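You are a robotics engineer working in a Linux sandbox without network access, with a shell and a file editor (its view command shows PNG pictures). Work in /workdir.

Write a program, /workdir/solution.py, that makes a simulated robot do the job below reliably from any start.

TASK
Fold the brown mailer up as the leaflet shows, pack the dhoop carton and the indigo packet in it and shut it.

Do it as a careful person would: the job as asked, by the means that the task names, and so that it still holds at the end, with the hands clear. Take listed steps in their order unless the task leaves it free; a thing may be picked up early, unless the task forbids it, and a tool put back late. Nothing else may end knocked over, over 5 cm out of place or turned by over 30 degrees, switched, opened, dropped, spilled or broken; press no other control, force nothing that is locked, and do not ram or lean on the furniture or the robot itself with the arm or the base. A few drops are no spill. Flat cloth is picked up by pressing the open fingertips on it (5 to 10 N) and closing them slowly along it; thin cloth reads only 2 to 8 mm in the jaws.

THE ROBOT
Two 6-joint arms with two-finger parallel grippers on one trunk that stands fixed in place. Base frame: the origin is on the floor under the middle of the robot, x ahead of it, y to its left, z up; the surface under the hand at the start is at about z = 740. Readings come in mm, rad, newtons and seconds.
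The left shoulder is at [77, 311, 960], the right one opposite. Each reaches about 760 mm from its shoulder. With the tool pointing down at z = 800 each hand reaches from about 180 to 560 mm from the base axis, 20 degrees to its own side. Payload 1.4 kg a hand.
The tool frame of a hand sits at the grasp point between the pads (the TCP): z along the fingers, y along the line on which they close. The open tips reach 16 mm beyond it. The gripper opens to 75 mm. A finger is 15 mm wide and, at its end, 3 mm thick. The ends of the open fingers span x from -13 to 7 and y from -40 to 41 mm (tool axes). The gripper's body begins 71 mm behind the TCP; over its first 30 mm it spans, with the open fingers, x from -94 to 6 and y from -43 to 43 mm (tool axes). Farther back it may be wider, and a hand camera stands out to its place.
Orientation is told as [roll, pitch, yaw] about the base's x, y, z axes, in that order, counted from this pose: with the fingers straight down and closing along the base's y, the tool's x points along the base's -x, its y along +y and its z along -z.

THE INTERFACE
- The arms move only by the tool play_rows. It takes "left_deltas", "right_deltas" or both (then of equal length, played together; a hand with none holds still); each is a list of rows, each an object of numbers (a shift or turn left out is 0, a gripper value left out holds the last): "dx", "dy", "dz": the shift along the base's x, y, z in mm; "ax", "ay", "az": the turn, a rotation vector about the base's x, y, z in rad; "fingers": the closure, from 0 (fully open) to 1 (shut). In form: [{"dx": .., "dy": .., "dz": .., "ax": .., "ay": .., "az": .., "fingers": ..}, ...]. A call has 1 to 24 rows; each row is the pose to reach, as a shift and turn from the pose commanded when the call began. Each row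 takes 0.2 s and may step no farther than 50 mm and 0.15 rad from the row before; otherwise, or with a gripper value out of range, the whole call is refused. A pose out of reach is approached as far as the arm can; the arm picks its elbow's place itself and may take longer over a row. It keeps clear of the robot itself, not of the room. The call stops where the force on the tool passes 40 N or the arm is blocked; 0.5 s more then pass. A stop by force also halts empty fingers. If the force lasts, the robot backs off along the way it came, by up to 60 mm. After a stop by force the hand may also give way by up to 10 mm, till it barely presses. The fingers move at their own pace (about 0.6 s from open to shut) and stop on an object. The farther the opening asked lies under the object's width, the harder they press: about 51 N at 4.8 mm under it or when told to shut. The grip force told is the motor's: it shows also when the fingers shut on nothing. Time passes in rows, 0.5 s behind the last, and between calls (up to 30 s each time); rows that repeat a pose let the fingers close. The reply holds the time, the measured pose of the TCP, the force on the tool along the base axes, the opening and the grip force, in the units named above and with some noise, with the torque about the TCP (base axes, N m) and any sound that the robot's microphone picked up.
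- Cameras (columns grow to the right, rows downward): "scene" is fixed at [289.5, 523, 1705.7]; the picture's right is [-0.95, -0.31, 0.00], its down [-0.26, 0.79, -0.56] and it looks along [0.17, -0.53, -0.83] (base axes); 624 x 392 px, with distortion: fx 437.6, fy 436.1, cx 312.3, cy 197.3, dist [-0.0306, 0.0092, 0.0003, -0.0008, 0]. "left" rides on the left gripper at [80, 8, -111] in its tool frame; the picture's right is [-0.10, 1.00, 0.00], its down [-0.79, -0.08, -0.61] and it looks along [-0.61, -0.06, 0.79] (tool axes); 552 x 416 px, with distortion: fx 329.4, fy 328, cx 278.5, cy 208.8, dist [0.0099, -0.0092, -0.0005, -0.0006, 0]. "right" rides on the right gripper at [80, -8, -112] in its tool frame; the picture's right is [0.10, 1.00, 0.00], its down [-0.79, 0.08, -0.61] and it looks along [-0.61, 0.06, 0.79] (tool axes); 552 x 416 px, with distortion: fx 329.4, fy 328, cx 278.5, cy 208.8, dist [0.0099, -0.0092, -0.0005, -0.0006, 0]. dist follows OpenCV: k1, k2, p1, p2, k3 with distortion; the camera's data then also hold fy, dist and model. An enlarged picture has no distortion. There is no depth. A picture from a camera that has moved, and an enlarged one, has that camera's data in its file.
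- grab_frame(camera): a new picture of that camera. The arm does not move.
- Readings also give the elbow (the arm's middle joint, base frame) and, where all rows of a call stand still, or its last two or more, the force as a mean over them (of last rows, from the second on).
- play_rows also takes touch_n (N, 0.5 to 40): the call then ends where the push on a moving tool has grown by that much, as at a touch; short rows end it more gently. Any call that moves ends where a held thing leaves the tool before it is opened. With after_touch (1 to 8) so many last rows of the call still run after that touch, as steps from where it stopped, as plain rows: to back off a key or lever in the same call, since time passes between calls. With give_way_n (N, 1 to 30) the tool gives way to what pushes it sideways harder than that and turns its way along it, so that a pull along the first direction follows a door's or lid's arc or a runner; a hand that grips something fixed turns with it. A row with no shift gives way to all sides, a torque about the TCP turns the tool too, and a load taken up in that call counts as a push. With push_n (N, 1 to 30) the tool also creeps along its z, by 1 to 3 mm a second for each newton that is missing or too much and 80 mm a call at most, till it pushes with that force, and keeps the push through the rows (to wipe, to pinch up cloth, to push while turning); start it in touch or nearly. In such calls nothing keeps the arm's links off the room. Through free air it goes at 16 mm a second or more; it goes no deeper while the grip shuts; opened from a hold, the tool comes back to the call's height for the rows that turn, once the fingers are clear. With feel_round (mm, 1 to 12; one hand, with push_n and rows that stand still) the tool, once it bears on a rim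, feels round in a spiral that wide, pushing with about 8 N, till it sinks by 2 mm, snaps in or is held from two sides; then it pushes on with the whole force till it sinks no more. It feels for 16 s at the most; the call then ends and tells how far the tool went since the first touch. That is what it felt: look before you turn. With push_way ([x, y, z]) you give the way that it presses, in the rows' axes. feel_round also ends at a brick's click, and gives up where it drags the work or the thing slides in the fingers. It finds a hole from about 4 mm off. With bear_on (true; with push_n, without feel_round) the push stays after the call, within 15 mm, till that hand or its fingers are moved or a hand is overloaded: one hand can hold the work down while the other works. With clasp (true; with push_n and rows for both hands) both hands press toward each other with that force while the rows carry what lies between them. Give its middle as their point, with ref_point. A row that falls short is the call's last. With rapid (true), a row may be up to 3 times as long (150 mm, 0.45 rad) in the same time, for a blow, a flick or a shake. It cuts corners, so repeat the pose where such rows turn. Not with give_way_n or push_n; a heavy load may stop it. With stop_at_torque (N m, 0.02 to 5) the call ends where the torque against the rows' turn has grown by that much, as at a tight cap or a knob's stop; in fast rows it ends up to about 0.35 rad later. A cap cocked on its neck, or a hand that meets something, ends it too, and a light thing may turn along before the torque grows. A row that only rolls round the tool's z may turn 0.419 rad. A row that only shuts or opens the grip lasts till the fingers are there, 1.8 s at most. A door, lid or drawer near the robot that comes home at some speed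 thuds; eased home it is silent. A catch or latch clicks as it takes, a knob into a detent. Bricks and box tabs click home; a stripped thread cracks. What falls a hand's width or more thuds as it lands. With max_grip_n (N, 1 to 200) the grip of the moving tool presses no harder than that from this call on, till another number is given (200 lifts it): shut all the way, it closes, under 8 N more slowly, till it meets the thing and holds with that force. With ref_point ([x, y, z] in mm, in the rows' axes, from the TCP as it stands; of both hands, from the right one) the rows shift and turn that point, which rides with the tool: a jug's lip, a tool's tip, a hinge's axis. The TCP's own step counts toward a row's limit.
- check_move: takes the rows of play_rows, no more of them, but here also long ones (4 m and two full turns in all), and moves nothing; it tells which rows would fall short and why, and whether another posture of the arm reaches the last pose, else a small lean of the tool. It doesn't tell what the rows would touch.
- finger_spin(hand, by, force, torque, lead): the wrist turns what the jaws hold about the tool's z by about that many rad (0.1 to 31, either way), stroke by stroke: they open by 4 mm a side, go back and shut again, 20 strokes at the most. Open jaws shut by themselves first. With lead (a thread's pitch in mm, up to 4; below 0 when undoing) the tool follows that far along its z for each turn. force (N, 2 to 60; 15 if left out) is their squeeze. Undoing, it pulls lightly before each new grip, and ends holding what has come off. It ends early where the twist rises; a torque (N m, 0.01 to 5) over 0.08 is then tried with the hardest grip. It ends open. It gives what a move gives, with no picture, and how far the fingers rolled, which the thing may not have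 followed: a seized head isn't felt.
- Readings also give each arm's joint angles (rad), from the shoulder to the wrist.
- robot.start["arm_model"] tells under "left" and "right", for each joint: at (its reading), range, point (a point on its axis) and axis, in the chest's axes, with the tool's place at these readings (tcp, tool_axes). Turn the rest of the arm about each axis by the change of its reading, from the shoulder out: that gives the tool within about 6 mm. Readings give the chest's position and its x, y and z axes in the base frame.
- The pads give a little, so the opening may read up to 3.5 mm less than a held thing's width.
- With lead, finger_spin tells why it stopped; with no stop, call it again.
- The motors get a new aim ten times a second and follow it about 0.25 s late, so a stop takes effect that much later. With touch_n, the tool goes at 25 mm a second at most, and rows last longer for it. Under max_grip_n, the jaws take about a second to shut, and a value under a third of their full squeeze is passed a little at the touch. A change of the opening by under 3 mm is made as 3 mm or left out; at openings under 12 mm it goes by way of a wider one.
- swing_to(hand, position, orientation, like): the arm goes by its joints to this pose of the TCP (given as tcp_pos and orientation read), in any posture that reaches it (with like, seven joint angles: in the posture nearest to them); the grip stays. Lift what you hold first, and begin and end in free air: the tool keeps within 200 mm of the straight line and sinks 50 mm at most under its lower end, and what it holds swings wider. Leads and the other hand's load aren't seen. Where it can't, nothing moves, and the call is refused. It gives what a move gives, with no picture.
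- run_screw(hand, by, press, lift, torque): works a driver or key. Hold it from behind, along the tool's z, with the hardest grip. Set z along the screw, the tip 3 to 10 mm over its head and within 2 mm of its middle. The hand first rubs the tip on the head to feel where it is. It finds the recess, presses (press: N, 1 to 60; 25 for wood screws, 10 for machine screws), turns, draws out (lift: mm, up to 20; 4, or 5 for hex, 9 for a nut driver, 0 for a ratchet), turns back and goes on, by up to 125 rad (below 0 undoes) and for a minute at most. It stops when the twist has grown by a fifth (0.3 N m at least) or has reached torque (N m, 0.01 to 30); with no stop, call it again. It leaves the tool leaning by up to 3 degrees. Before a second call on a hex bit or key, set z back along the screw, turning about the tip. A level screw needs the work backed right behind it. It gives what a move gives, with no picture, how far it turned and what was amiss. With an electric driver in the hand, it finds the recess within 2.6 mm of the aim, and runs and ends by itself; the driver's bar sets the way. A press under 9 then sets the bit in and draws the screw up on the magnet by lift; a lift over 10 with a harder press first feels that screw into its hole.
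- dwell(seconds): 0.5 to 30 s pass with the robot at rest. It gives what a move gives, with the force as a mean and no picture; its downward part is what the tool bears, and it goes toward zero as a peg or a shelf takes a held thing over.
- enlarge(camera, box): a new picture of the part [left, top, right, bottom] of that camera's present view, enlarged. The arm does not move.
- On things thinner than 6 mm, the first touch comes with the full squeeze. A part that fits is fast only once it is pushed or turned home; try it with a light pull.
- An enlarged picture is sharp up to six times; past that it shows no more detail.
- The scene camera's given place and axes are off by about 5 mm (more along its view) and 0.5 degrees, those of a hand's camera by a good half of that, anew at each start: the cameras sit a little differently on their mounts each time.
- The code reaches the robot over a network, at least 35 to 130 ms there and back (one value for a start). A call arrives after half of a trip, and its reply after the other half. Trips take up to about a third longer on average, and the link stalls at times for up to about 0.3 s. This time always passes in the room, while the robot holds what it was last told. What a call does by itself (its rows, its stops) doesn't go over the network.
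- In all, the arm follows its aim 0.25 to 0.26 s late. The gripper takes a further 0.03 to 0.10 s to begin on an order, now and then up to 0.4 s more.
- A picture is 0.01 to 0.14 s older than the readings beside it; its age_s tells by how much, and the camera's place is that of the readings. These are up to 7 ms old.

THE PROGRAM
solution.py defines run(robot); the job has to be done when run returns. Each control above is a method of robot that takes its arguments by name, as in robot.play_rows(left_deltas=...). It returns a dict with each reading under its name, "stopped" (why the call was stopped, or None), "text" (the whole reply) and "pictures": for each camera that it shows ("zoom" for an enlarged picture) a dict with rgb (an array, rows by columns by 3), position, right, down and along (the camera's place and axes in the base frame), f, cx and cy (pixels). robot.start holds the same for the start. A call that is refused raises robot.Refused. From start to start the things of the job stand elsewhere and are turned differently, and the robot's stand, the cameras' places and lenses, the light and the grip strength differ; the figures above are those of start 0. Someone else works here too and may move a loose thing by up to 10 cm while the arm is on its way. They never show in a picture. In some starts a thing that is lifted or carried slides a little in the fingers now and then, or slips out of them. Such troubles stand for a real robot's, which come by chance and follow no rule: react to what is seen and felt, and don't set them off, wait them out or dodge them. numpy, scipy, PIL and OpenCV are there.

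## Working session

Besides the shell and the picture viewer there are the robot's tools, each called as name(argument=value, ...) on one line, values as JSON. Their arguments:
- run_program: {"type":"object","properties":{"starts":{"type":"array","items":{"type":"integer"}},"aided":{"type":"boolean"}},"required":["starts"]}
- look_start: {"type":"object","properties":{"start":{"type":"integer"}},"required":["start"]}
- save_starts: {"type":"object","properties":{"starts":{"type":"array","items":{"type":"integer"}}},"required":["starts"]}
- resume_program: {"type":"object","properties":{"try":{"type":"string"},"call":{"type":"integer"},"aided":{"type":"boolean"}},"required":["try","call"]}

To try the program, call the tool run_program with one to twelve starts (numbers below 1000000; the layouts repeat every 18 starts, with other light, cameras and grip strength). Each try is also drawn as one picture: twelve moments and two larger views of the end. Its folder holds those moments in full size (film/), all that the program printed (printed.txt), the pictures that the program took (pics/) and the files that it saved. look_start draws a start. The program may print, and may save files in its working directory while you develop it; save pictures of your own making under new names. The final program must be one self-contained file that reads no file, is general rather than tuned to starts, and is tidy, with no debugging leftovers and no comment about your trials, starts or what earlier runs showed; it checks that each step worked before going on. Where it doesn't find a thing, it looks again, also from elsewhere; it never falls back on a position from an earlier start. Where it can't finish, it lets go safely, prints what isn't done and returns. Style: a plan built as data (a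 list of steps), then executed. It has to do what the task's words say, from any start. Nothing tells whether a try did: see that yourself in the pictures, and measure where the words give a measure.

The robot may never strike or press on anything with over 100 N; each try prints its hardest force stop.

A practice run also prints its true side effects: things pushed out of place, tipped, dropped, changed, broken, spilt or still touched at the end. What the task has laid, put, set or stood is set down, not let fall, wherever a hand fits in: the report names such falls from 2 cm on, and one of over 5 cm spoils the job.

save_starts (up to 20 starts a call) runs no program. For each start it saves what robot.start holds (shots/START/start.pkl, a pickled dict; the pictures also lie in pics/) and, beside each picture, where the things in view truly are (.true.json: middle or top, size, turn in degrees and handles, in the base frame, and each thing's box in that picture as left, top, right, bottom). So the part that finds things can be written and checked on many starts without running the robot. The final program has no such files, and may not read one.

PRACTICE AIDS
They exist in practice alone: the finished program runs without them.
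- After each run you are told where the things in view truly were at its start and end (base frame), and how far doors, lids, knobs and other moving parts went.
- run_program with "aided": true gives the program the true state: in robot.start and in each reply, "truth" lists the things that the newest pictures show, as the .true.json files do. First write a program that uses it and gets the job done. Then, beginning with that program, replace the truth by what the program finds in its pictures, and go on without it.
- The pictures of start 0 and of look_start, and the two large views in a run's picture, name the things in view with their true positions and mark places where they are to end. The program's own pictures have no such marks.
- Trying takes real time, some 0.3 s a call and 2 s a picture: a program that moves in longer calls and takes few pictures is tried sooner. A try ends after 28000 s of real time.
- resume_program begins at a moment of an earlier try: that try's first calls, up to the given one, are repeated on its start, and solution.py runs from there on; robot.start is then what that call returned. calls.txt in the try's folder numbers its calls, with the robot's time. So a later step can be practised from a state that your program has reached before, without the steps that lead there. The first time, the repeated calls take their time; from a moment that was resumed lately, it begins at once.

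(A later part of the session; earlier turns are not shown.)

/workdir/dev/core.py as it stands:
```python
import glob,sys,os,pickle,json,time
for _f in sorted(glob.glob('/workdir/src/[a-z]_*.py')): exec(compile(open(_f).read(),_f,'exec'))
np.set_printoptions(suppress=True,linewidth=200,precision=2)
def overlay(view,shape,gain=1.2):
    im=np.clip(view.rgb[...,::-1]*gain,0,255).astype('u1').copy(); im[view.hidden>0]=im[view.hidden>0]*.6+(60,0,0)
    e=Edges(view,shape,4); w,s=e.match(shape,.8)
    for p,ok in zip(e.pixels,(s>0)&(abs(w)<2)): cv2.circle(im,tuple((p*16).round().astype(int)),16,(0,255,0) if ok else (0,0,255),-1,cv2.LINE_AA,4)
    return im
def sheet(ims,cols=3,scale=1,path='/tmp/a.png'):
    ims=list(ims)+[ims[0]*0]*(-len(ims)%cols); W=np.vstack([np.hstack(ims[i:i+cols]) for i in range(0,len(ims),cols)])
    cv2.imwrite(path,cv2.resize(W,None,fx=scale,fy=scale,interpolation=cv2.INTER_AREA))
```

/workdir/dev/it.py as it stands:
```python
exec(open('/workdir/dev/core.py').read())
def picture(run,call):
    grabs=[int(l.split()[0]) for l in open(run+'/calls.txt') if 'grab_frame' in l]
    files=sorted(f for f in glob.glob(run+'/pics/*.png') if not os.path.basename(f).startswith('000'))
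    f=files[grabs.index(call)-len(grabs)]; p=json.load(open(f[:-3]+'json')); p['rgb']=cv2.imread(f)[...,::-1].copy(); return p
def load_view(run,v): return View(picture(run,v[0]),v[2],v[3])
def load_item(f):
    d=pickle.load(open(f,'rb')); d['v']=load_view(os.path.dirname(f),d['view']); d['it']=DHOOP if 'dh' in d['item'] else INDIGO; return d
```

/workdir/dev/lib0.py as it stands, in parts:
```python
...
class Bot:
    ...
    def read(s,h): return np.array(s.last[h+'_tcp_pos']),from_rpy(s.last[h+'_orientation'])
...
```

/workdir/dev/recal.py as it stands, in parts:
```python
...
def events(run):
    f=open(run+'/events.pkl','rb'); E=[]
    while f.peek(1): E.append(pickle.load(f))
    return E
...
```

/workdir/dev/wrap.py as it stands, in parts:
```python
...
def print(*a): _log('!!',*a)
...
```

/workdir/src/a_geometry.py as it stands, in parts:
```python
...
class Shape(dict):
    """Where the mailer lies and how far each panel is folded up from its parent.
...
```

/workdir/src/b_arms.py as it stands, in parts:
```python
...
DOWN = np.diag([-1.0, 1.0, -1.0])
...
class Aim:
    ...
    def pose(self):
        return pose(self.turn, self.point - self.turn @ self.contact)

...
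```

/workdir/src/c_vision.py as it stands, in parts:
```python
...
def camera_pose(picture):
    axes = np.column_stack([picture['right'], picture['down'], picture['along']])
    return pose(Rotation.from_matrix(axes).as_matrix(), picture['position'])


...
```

```bash
cd /workdir; cat src/c_vision.py; ls runs/094_start33 | head -50 | tr '\n' ' '
```

```text
# ---------------------------------------------------------------------------------------------------
# Seeing the mailer
# ---------------------------------------------------------------------------------------------------

BLANK_CORNER, BLANK_CELL = vec(-125, -232), 0.5


def blank_map():
    """The panel at each spot of the flat blank, -1 beside it."""
    labels = np.full((930, 840), -1, np.int16)
    for index, panel in enumerate(PANELS.values()):
        cv2.fillPoly(labels, [np.round((panel.outline - BLANK_CORNER) / BLANK_CELL).astype(np.int32)], index)
    return labels


def blank_edges():
    """Rows of points on the panels' edges: panel, u, v, outward direction, and the crease there or -1."""
    rows = []
    for name, panel in PANELS.items():
        outline = np.array(panel.outline, float)
        middle = outline.mean(axis=0)
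        joined = [other for other in CREASES if name in (other, PANELS[other].parent)]
        for a, b in zip(outline, np.roll(outline, -1, axis=0)):
            length = np.linalg.norm(b - a)
            normal = vec(b[1] - a[1], a[0] - b[0]) / length
            normal *= np.sign(normal @ (a - middle))
            on = [INDEX[other] for other in joined
                  if np.abs(([a, b] - vec(*PANELS[other].crease)) @ PANELS[other].outward).max() < 0.1]
            count = int(length / 5)
            for k in range(count):
                rows.append((INDEX[name], *(a + (b - a) * (k + 0.5) / count), *normal, on[0] if on else -1))
    return np.array(rows)


BLANK_MAP, BLANK_EDGES = blank_map(), blank_edges()


def ramp(values, low, high):
    return np.clip((values - low) / (high - low), 0, 1)


def sample(image, pixels, outside=0):
    flat = pixels.reshape(len(pixels), -1, 2).astype(np.float32)
    return cv2.remap(image, flat, None, cv2.INTER_LINEAR, borderValue=outside).reshape(pixels.shape[:-1])


def camera_pose(picture):
    axes = np.column_stack([picture['right'], picture['down'], picture['along']])
    return pose(Rotation.from_matrix(axes).as_matrix(), picture['position'])


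class View:
    """A picture without distortion or colour cast, its camera's pose, and what the robot hides in it."""

    def __init__(self, picture, camera, robot_parts):
        self.camera = camera
        self.focal = vec(picture['f'], picture.get('fy', picture['f']))
        self.centre = vec(picture['cx'], picture['cy'])
        lens = np.vstack([np.column_stack([np.diag(self.focal), self.centre]), Z])
        rgb = cv2.undistort(picture['rgb'], lens, np.array(picture.get('dist', [0.0] * 5)))
        rgb = cv2.GaussianBlur(rgb.astype(np.float32), (0, 0), 0.7)
        self.hidden = self.robot_mask(rgb, robot_parts)
        self.rgb = rgb = rgb / self.colour_cast(rgb)
        red, green, blue = np.moveaxis(rgb, 2, 0)
        self.light = np.log(red + green + 10)
        self.warmth = red - blue
        saturation = self.warmth / (red + blue + 6)
        hue = (green - blue) / np.maximum(self.warmth, 1)
        self.card = (ramp(saturation, 0.1, 0.2) * ramp(saturation, 0.66, 0.56)
                     * ramp(hue, 0.3, 0.38) * ramp(hue, 0.8, 0.7))
        grid = np.stack(np.meshgrid(np.arange(3, rgb.shape[1], 6), np.arange(3, rgb.shape[0], 6)), -1).reshape(-1, 2)
        grid = grid[self.hidden[grid[:, 1], grid[:, 0]] == 0]
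        self.grid = self.rays(grid), self.card[grid[:, 1], grid[:, 0]], self.light[grid[:, 1], grid[:, 0]]

    def robot_mask(self, rgb, parts):
        mask = np.zeros(rgb.shape[:2], np.float32)
        for part in parts:
            pixels, depth = self.project(part)
            if depth.min() > 5:
                cv2.fillConvexPoly(mask, cv2.convexHull(pixels.clip(-5000, 5000).astype(np.int32)), 1)
        near = cv2.dilate(mask, np.ones((31, 31)))
        black = (rgb.max(axis=2) < 70) & (np.ptp(rgb, axis=2) < 12)
        return cv2.dilate(np.maximum(mask, near * black), np.ones((7, 7)))

    def colour_cast(self, rgb):
        """The tint of the grey table."""
        colours = rgb[::4, ::4][self.hidden[::4, ::4] == 0]
        grey = colours[(np.ptp(colours, axis=1) < 0.3 * colours.max(axis=1)) & (colours[:, 0] < 1.12 * colours[:, 2])
                       & (colours.min(axis=1) > 50) & (colours.max(axis=1) < 235)]
        if len(grey) < 200:
            return np.ones(3, np.float32)
        return np.median(grey / grey.mean(axis=1, keepdims=True), axis=0)

    def project(self, points):
        local = (points - self.camera[:3, 3]) @ self.camera[:3, :3]
        return local[:, :2] / np.maximum(local[:, 2:], 1) * self.focal + self.centre, local[:, 2]

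    def rays(self, pixels):
        return np.column_stack([(pixels - self.centre) / self.focal, np.ones(len(pixels))])

    def on_level(self, pixels, height):
        rays = self.rays(pixels) @ self.camera[:3, :3].T
        return self.camera[:3, 3] + rays * (height - self.camera[2, 3]) / np.minimum(rays[:, 2:], -0.01)

    def panels_hit(self, shape, rays):
        """The nearest panel along each ray, or -1."""
        seen_from = np.linalg.inv(shape.frames) @ self.camera
        eyes, ways = seen_from[:, :3, 3:], seen_from[:, :3, :3] @ rays.T
        faces = np.where(eyes[:, 2] > HALF_CARD, 2 * HALF_CARD, 0)
        depth = (faces - eyes[:, 2]) / np.where(np.abs(ways[:, 2]) < 1e-6, 1e-6, ways[:, 2])
        u, v = (((eyes[:, k] + depth * ways[:, k] - BLANK_CORNER[k]) / BLANK_CELL + 0.5)
                .clip(0, BLANK_MAP.shape[1 - k] - 1).astype(int) for k in (0, 1))
        depth[(BLANK_MAP[v, u] != np.arange(len(PANELS))[:, None]) | (depth < 0)] = np.inf
        return np.where(np.isfinite(depth.min(axis=0)), depth.argmin(axis=0), -1)

    def shades(self, shape):
        """The panel under each grid point, and the mean brightness of each panel."""
        rays, card, light = self.grid
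        panels = self.panels_hit(shape, rays)
        sums, counts = (np.bincount(panels + 1, values, len(PANELS) + 1)[1:] for values in (card * light, card))
        return panels, np.where(counts > 2, sums / (counts + 1e-6), np.nan)

    def mismatch(self, shape):
        """How many grid points the shape leaves unexplained: card beside it, or no even card on it."""
        _, card, light = self.grid
        panels, shades = self.shades(shape)
        uneven = np.nan_to_num(np.minimum(((light - shades[panels]) / 0.35) ** 2, 1), nan=0.5)
        return np.where(panels < 0, card, 1 - card + 0.6 * card * uneven).sum()


class Edges:
    """The edges of a shape that should show in a view, and how strongly the picture has one nearby."""

    def __init__(self, view, shape, reach):
        self.view = view
        self.panel, crease = BLANK_EDGES[:, [0, 5]].T.astype(int)
        outward = np.column_stack([BLANK_EDGES[:, 3:5], np.zeros(len(crease))])
        facings = np.sign((np.linalg.inv(shape.frames) @ view.camera[:, 3])[:, 2] - HALF_CARD)
        faces, facing = shape.frames[:, :3, 2] * facings[:, None], facings[self.panel]
        folds = np.array([0] + [shape[name] for name in CREASES] + [0])[crease].clip(-110, 110)
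        mitre = facing * HALF_CARD * np.tan(np.radians(folds) / 2)
        self.local = np.column_stack([BLANK_EDGES[:, 1:3], HALF_CARD * (1 + facing)]) - outward * mitre[:, None]

        pixels, depth = view.project(self.points(shape))
        along, out = (view.project(self.points(shape, way))[0] - pixels for way in (np.cross(outward, Z), outward))
        along /= np.linalg.norm(along, axis=1, keepdims=True) + 1e-9
        normal = along[:, ::-1] * (1, -1)
        normal *= np.sign((normal * out).sum(axis=1, keepdims=True))
        inside, outside = (view.panels_hit(shape, view.rays(pixels + k * normal)) for k in (-2.5, 3.5))
        shades = view.shades(shape)[1]
        contrast = np.nan_to_num(shades[self.panel] - shades[outside])
        contrast[(faces[self.panel] * faces[outside]).sum(axis=1) > 0.88] = 0
        shows = ((depth > 30) & (inside == self.panel) & ((outside < 0) | (np.abs(contrast) > 0.15))
                 & (sample(view.hidden, pixels[:, None] + normal[:, None] * [[-4], [0], [4]], 1).max(axis=1) < 0.1))

        self.panel, self.local = self.panel[shows], self.local[shows]
        self.pixels, self.normal = pixels[shows], normal[shows]
        self.offsets = np.arange(-reach, reach + 0.1, 0.5)
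        self.strength = np.zeros((0, len(self.offsets)))
        if shows.any():
            self.strength = self.edge_strength(along[shows], outside[shows] < 0, np.sign(contrast[shows]))

    def points(self, shape, shift=0):
        frames = shape.frames[self.panel]
        return np.einsum('nij,nj->ni', frames[:, :3, :3], self.local + shift) + frames[:, :3, 3]

    def edge_strength(self, along, outline, polarity):
        def profile(image, shift):
            line = self.pixels[:, None] + self.normal[:, None] * (self.offsets + shift)[:, None]
            return sum(sample(image, line + k * along[:, None]) for k in (-1.5, 0, 1.5)) / 3

        view = self.view
        card_in, card_out = profile(view.card, -3), profile(view.card, 4)
        warmth = (profile(view.warmth, -1) - profile(view.warmth, 1)) / (np.abs(profile(view.warmth, -3)) + 10)
        light = (profile(view.light, -1) - profile(view.light, 1)) * polarity[:, None]
        strength = np.where(outline[:, None], 2 * warmth * (1 - card_out), 4 * light * card_out) * card_in
        clear = 1 - np.maximum(profile(view.hidden, -3), profile(view.hidden, 3))
        return np.tanh(np.maximum(strength, 0)) * clear

    def positions(self, shape):
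        """How far along its normal each point has moved in the picture."""
        return ((self.view.project(self.points(shape))[0] - self.pixels) * self.normal).sum(axis=1)

    def match(self, shape, spread):
        """For each point, the way to the likeliest edge in the picture, and that edge's strength."""
        positions = self.positions(shape)
        peaks = (self.strength >= np.roll(self.strength, 1, 1)) & (self.strength > np.roll(self.strength, -1, 1))
        peaks[:, [0, -1]] = False
        score = self.strength * peaks / (1 + ((self.offsets - positions[:, None]) / (2 * spread)) ** 2)
        rows, best = np.arange(len(score)), score.argmax(axis=1).clip(1, len(self.offsets) - 2)
        before, at, after = (self.strength[rows, best + k] for k in (-1, 0, 1))
        fine = 0.25 * np.clip((before - after) / np.minimum(before - 2 * at + after, -1e-6), -1, 1)
        return self.offsets[best] + fine - positions, at * peaks[rows, best] * (at > 0.15)

    def camera_slopes(self, shape):
        """The points' motion along their normals for a shift and a turn of the camera."""
        points = self.points(shape)
        pixels = self.view.project(points)[0]
        shift = np.column_stack([((self.view.project(points - axis * 0.1)[0] - pixels) * self.normal).sum(axis=1) * 10
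                                 for axis in (X, Y, Z)])
        return np.hstack([shift, np.cross(points - self.view.camera[:3, 3], shift)])


def scan_table(views, shape, reach):
    """The shape, shifted by up to `reach` and turned, where it explains the pictures best."""
    shifts = np.arange(-reach, reach + 1, 40)
    trials = (shape.but(x=shape['x'] + x, y=shape['y'] + y, yaw=shape['yaw'] + yaw)
              for x, y, yaw in product(shifts, shifts, range(-40, 41, 20)))
    return min(trials, key=lambda trial: sum(view.mismatch(trial) for view in views))


def search_shape(views, shape, expected, doubts, scales):
    """Coarse fit: tries steps in each value of the shape for as long as they explain more of the pictures."""
    def cost(trial):
        straying = sum(np.log1p(((trial[name] - expected[name]) / doubt) ** 2) for name, doubt in doubts.items())
        return sum(view.mismatch(trial) for view in views) + 1.5 * straying

    loose = [name for name, doubt in doubts.items() if doubt > 2]
    moves = [{name: 0.5 if name in ('yaw', 'roll') else 1} for name in loose]
    moves += [{PANELS[name].parent: 1, name: -1} for name in loose if name in PANELS and PANELS[name].parent in loose]
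    best = cost(shape)
    for scale, move, sign in product(scales, moves, (1, -1)):
        for _ in range(4):
            trial = shape.but(**{name: shape[name] + sign * scale * share for name, share in move.items()})
            if (value := cost(trial)) >= best:
                break
            shape, best = trial, value
    return shape, best


@dataclass
class Fit:
    shape: Shape
    quality: float             # the share of the expected edge points that were found
    seen: np.ndarray           # the number of edge points found on each panel
    information: np.ndarray    # what the pictures alone tell about the values that were fitted


def fit_edges(views, shape, expected, doubts, camera_doubt):
    """Fine fit of the shape's values named in `doubts`, and of each view's camera pose, to the edges."""
    names, given = list(doubts), [view.camera for view in views]
    prior = np.r_[[doubts[name] for name in names], np.tile(camera_doubt, len(views))] ** -2.0
    for reach, spread in ((16, 6), (10, 3), (6, 1.5), (4, 0.8)):
        all_edges = [Edges(view, shape, reach) for view in views]
        for _ in range(3):
            trials = [shape.but(**{name: shape[name] + 0.01}) for name in names]
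            information, pull = np.zeros((len(prior),) * 2), np.zeros(len(prior))
            found = []
            for k, edges in enumerate(all_edges):
                ways, strength = edges.match(shape, spread)
                positions = edges.positions(shape)
                slopes = np.zeros((len(ways), len(prior)))
                for column, trial in enumerate(trials):
                    slopes[:, column] = (edges.positions(trial) - positions) * 100
                slopes[:, len(names) + 6 * k:][:, :6] = edges.camera_slopes(shape)
                weights = strength / (1 + (ways / spread) ** 2) / (2 * spread) ** 2
                information += slopes.T @ (slopes * weights[:, None])
                pull += slopes.T @ (weights * ways)
                found.append(edges.panel[(strength > 0) & (np.abs(ways) < 2)])
            strayed = np.concatenate([[shape[name] - expected[name] for name in names],
                                      *(difference(view.camera, camera) for view, camera in zip(views, given))])
            step = np.linalg.solve(information + np.diag(prior), pull - prior * strayed)
            shape = shape.but(**{name: shape[name] + change for name, change in zip(names, step)})
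            for view, twist in zip(views, step[len(names):].reshape(-1, 6)):
                view.camera = nudged(view.camera, twist)
    seen = np.bincount(np.concatenate(found), minlength=len(PANELS))
    return Fit(shape, seen.sum() / (10 + sum(len(edges.panel) for edges in all_edges)), seen, information)


calls.txt events.pkl film film.png item0040.pkl item0042.pkl item0044.pkl item0046.pkl item0317.pkl item0319.pkl item0342.pkl item0344.pkl log.txt look0049.pkl look0052.pkl look0059.pkl look0068.pkl look0090.pkl look0107.pkl look0113.pkl look0125.pkl look0137.pkl look0145.pkl look0157.pkl look0169.pkl look0174.pkl look0186.pkl look0192.pkl look0201.pkl look0214.pkl look0231.pkl look0245.pkl look0252.pkl look0267.pkl look0284.pkl look0298.pkl look0305.pkl look0315.pkl look0326.pkl look0338.pkl look0351.pkl look0360.pkl look0365.pkl look0384.pkl look0415.pkl look0422.pkl look0425.pkl pics printed.txt solution.py 
```

```bash
cd /workdir; cat dev/clampfit.py | head -40; ls runs/094_start33/pics | head -4; for d in runs/0{84,88,94}_*; do grep -h "look.* shut_lid" $d/log.txt | sed -E 's/ (lfe|lbe|rfe|rbe|lo|ro|lt|rt|li|ri|F|B)=[-0-9]+(\([-+0-9]+\))*//g' | cut -c1-150 | sed "s|^|${d:5} |"; done
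```

```text
exec(open('/workdir/dev/it.py').read())
S=[]
for f in sorted(glob.glob('runs/08*/look*.pkl')):
    d=pickle.load(open(f,'rb'))
    if 'hold_walls_upright' in d['where'] and d['holds'] and d['truth'] and 'front' in d['doubts']: S.append((f,d))
def fit(views,exp,doubts,cd=CAMERA_DOUBT,search=True):
    doubts=dict(x=10,y=10,yaw=4)|{n:8 for n in CREASES if exp[n]}|doubts
    s=search_shape(views,exp,exp,doubts,(16,8,4,2))[0] if search else exp
    return fit_edges([copy(v) for v in views],s,exp,doubts,cd).shape
R={}
for f,d in S:
    run=os.path.dirname(f); V={v[1]:load_view(run,v) for v in d['views']}; exp=Shape(d['expected']); t=d['truth']; free=[V[OTHER[d['holds'][0]]]]; both=list(V.values()); fb=dict(front=5,back=5)
    r=dict(A=Shape(d['got']),B=fit(free,exp,fb),C=fit(both,exp,fb|dict(x=1,yaw=1)),D=fit(free,exp,fb|dict(x=1,yaw=1)),E=fit(both,exp,fb,(3,3,3,.015,.015,.015)),F=fit(free,exp,fb,search=False))
    for k,s in r.items(): R.setdefault(k,[]).append((s['front']-t['front'],s['back']-t['back']))
    print(f[5:-4],'%.1f %.1f'%(t['front'],t['back']),*['%s %+.1f %+.1f'%(k,*v[-1]) for k,v in R.items()]) if '080' not in f else 0
for k,v in R.items(): print(k,np.mean(v,0),np.std(v,0),np.abs(v).max(0))
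000_left.json
000_left.png
000_right.json
000_right.png
084_start19  look 416 shut_lid q0.54 n199 err[3.4 3.9 -2.8] 432,-5,1 y2.3 p0 r-1 L=26(+3) T=-0(-3) lw=172(-7) rw=103
084_start19  look 438 shut_lid q0.75 n315 err[0.3 -2.0 0.1] 408,-9,-0 y-0.1 p-0 r-0 L=54 T=3(+80) lw=103 rw=103(-11)
084_start19  look 448 shut_lid q0.61 n158 err[-1.1 -3.1 0.2] 408,-9,-0 y-0.0 p0 r-0 L=54(-23) T=3 lw=103 rw=103(+3)
084_start22  look 450 shut_lid q0.63 n279 err[3.5 6.4 1.0] 428,-20,1 y1.7 p-0 r-1 L=26 T=0(-7) lw=172(-6) rw=103
084_start22  look 472 shut_lid q0.85 n460 err[5.1 3.7 0.3] 436,-18,-0 y7.4 p0 r-0 L=91 lw=103(-3) rw=103
088_start27  look 439 shut_lid q0.80 n245 err[2.6 4.8 0.1] 443,-9,1 y2.3 p-0 r-1 L=37 lw=172 rw=103
088_start27  look 461 shut_lid/tuck_flap_in q0.91 n200 err[2.5 -0.1 -0.4] 450,-4,-0 y5.2 p0 r-0 L=69(-3) T=104(-3) lw=172 rw=103(+3)
088_start27  look 477 shut_lid q0.83 n456 err[1.9 -1.8 -0.4] 448,-5,-0 y5.1 p0 r-0 L=91 T=88 lw=103(-3) rw=103(-3)
088_start31  look 390 shut_lid q0.76 n258 err[10.9 3.2 0.1] 441,-11,1 y2.2 p0 r-0 L=37(-9) T=0(+4) lw=172 rw=103
088_start31  look 410 shut_lid/tuck_flap_in q0.80 n158 err[3.3 0.4 0.2] 453,-5,-0 y7.5 p0 r-0 L=78(-7) T=99 lw=172 rw=103
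088_start31  look 426 shut_lid q0.78 n525 err[3.8 -1.5 0.2] 444,8,-0 y8.6 p0 r-0 L=91 lw=103 rw=103(-3)
088_start32  look 412 shut_lid q0.79 n254 err[2.4 2.5 0.3] 442,-10,1 y2.8 p-0 r-1 L=37 lw=172 rw=103
088_start32  look 431 shut_lid/tuck_flap_in q0.87 n198 err[2.5 -2.4 0.2] 450,-5,-0 y7.4 p-0 r-0 L=70(-3) T=104(-3) lw=172 rw=103(-7)
088_start32  look 447 shut_lid q0.83 n382 err[2.0 -0.1 0.5] 448,-7,-0 y7.0 p0 r0 L=91(-4) lw=103(+3) rw=103
094_start33  look 384 shut_lid q0.83 n292 err[16.6 3.7 -0.1] 442,-8,-0 y2.8 p0 r-0 L=37 lw=172 rw=103
094_start33  look 425 shut_lid/fold_wings FAILED err[34.4 21.3 0.8] 409,-40,-0 y-6.3 p0 r-0 L=18(+28) lw=103(+69) rw=103(-13)
094_start34  look 405 shut_lid q0.72 n240 err[2.3 6.8 0.4] 443,-13,1 y2.2 p0 r-1 L=37 lw=172 rw=103(-4)
094_start34  look 431 shut_lid/tuck_flap_in q0.88 n188 err[0.5 0.8 0.4] 449,-8,-0 y5.2 p0 r-0 L=68 T=104(-11) lw=172 rw=103(-4)
094_start34  look 447 shut_lid q0.81 n501 err[2.3 -1.5 0.5] 446,-10,-0 y4.6 p0 r-0 L=91 lw=103 rw=103(-3)
094_start35  look 382 shut_lid q0.87 n295 err[1.8 0.2 -0.3] 443,-12,-0 y3.3 p0 r-0 L=37 lw=172 rw=103
094_start35  look 403 shut_lid/tuck_flap_in q0.88 n184 err[1.8 -1.8 -0.1] 450,-8,-0 y7.5 p0 r0 L=72(-4) T=103 lw=172 rw=103
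094_start35  look 419 shut_lid q0.84 n498 err[2.0 -1.7 -0.2] 446,-6,-0 y8.0 p0 r-0 L=91 T=88 lw=103(-3) rw=103
```

```bash
cd /workdir; cat dev/it.py; cat > /tmp/v.py <<'E'
exec(open('/workdir/dev/it.py').read())
ims=[]
for f in ('runs/094_start33/look0384.pkl','runs/088_start31/look0390.pkl','runs/094_start34/look0405.pkl'):
    d=pickle.load(open(f,'rb')); v=load_view(os.path.dirname(f),d['views'][0])
    ims.append((overlay(v,Shape(d['got'])),overlay(v,Shape(d['truth']))))
sheet([i[0] for i in ims]+[i[1] for i in ims],3,0.8)
E
python3 /tmp/v.py
```

```text
exec(open('/workdir/dev/core.py').read())
def picture(run,call):
    grabs=[int(l.split()[0]) for l in open(run+'/calls.txt') if 'grab_frame' in l]
    files=sorted(f for f in glob.glob(run+'/pics/*.png') if not os.path.basename(f).startswith('000'))
    f=files[grabs.index(call)-len(grabs)]; p=json.load(open(f[:-3]+'json')); p['rgb']=cv2.imread(f)[...,::-1].copy(); return p
def load_view(run,v): return View(picture(run,v[0]),v[2],v[3])
def load_item(f):
    d=pickle.load(open(f,'rb')); d['v']=load_view(os.path.dirname(f),d['view']); d['it']=DHOOP if 'dh' in d['item'] else INDIGO; return d
```

View /tmp/a.png

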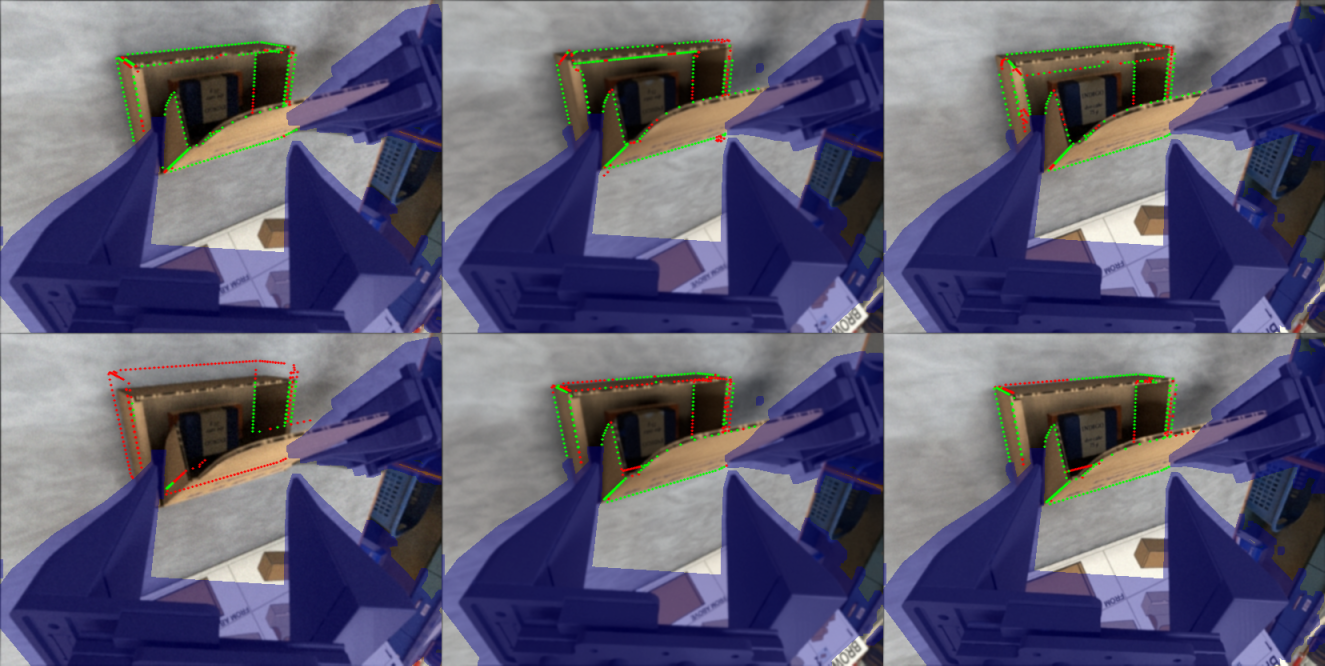

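```bash
cd /workdir; cat > /tmp/v.py <<'E'
exec(open('/workdir/dev/it.py').read())
for run,call in (('runs/094_start33',384),('runs/088_start31',390),('runs/094_start34',405),('runs/094_start35',382)):
    p=picture(run,call); f=open(run+'/events.pkl','rb'); ev={}
    while f.peek(1):
        c,k,v=pickle.load(f)
        if isinstance(v,dict): ev[c]=v
    r=ev[call-1]; T=pose(Rotation.from_euler('xyz',r['right_orientation']).as_matrix()@DOWN,r['right_tcp_pos'])
    M=np.linalg.inv(T)@camera_pose(p); print(run,p.get('age_s'),M[:3,3],M[:3,2].round(3),r['right_joint angles'],r['right_wrist_torque'],r['right_ft_force'])
    print(os.popen(f'grep " cal" {run}/log.txt').read()[:330])
E
python3 /tmp/v.py; grep look runs/094_start33/log.txt | awk '{print $2,$3,$4,$6,$7,$8}' | tr '\n' ';' | cut -c1-2500
```

```text
runs/094_start33 0.04 [  79.39   -8.06 -110.78] [-0.61  0.06  0.79] [0.248, 0.805, 0.0, 0.949, 1.485, 0.993, 0.333] [0.04, -0.04, 0.01] [-1.2, 0.2, -0.3]
== find the blank call 0 t=0 real 0
 cal 18 [2.2, 1.7, 1.8, 2.5, 2.2, 2.7, 2.7, 2.9, 1.8, 1.5, 1.6, 2.0, 2.1, 1.7, 3.4, 2.2, 2.2, 1.9] {'left': [-0.5, 0.0, 1.0, 0.1, -0.1, 1.7], 'right': [-0.1, -0.0, 0.9, -5.2, 1.2, -2.8]} 328,25,0 y24.7 p0 r0 
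== see that the dhoop carton is out of the way call 38 t=63 real 68
== see that the i
runs/088_start31 0.123 [  79.86   -7.99 -110.62] [-0.61  0.06  0.79] [0.274, 0.693, 0.0, 1.129, 1.318, 1.033, 0.391] [0.02, -0.04, 0.02] [-3.1, -0.9, -0.5]
== find the blank call 0 t=0 real 0
 cal 18 [1.9, 1.6, 1.8, 1.5, 1.8, 2.6, 2.2, 1.6, 2.5, 1.6, 2.0, 1.2, 4.2, 1.6, 3.0, 2.4, 2.6, 0.4] {'left': [-1.1, -0.4, 1.1, 1.6, -2.0, -0.7], 'right': [-0.7, 0.3, 0.5, -0.2, -1.1, -5.2]} 399,64,0 y11.6 p0 r0 
== see that the dhoop carton is out of the way call 38 t=67 real 60
== see that the
runs/094_start34 0.023 [  79.89   -8.3  -110.65] [-0.61  0.06  0.79] [0.286, 0.712, 0.0, 1.105, 1.328, 1.058, 0.342] [-0.02, -0.06, 0.03] [-1.5, 0.3, -1.8]
== find the blank call 0 t=0 real 0
 cal 18 [2.0, 1.5, 2.1, 2.1, 2.2, 3.1, 1.7, 2.5, 1.5, 1.9, 2.1, 2.5, 1.7, 1.7, 1.7, 3.3, 1.7, 1.9] {'left': [-0.1, 0.1, 0.5, -1.4, 0.8, 1.3], 'right': [-0.7, -0.7, 1.3, -0.7, -2.4, -1.6]} 361,-9,0 y31.6 p0 r0 
== see that the dhoop carton is out of the way call 38 t=63 real 75
== see that the 
runs/094_start35 0.046 [  79.95   -8.18 -110.68] [-0.61  0.06  0.79] [0.262, 0.7, 0.0, 1.126, 1.326, 0.997, 0.36] [0.07, -0.04, 0.0] [-2.2, -1.0, -0.4]
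== find the blank call 0 t=0 real 0
 cal 13 [2.0, 0.9, 1.2, 1.1, 1.2, 1.8, 1.5, 2.2, 2.4, 2.5, 2.6, 3.4, 2.1] {'left': [-0.3, -0.7, 0.9, 4.4, -1.1, -1.6], 'right': [-0.5, -0.4, 0.7, -0.3, 1.0, -3.7]} 382,66,0 y-31.5 p0 r0 
== see that the dhoop carton is out of the way call 38 t=72 real 82
== see that the indigo packet is out of
49 raise_side_flaps q0.95 err[0.6 -0.8 -0.0];52 raise_side_flaps q0.75 err[-0.7 -0.7 0.1];59 raise_side_flaps q0.95 err[-0.0 -1.0 -0.0];68 bring_to_place q0.88 err[0.2 -1.1 -0.0];90 fold_front_wall q0.63 err[1.1 1.3 0.1];107 fold_back_wall q0.86 err[-0.7 -1.9 0.2];113 fold_ear q0.84 err[-0.2 2.2 0.0];125 fold_ear q0.80 err[-0.1 2.4 -0.1];137 fold_ear q0.83 err[-0.1 1.6 -0.1];145 fold_ear q0.86 err[-0.4 -2.1 0.2];157 fold_ear q0.87 err[-0.3 -2.3 0.2];169 fold_ear q0.87 err[-0.2 -2.0 0.1];174 fold_side/hold_walls_upright q0.84 err[-0.4 -0.1 0.0];186 fold_side/hold_walls_upright q0.88 err[0.6 0.6 0.2];192 fold_side/hold_walls_upright q0.88 err[0.6 -0.2 0.0];201 fold_side/hold_walls_upright q0.86 err[0.4 -1.1 0.1];214 fold_side/raise_outer_wall q0.83 err[-0.6 -1.0 -0.0];231 fold_side/roll_inner_wall q0.70 err[2.1 -2.7 -0.1];245 fold_side q0.87 err[1.9 1.4 -0.1];252 fold_side q0.82 err[1.0 2.2 0.0];267 fold_side/raise_outer_wall q0.78 err[1.7 -2.9 0.3];284 fold_side/roll_inner_wall q0.88 err[3.2 -0.4 0.2];298 fold_side q0.88 err[3.2 0.1 0.1];305 fold_side q0.89 err[2.8 -0.3 -0.0];315 bring_to_middle q0.88 err[2.8 0.8 0.3];326 pack/lay_in q0.87 err[1.5 1.5 0.5];338 pack/lies_inside q0.87 err[2.6 1.1 0.4];351 pack/lay_in q0.90 err[1.9 -2.3 0.2];360 pack/lies_inside q0.88 err[2.4 -1.0 0.2];365 fold_wings q0.88 err[3.0 0.4 0.4];384 shut_lid q0.83 err[16.6 3.7 -0.1];415 take_stock FAILED 21.1 8.5] 415,-20,-0;422 take_stock q0.42 err[31.2 1.5 0.3];425 shut_lid/fold_wings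 FAILED 21.3 0.8] 409,-40,-0;
```

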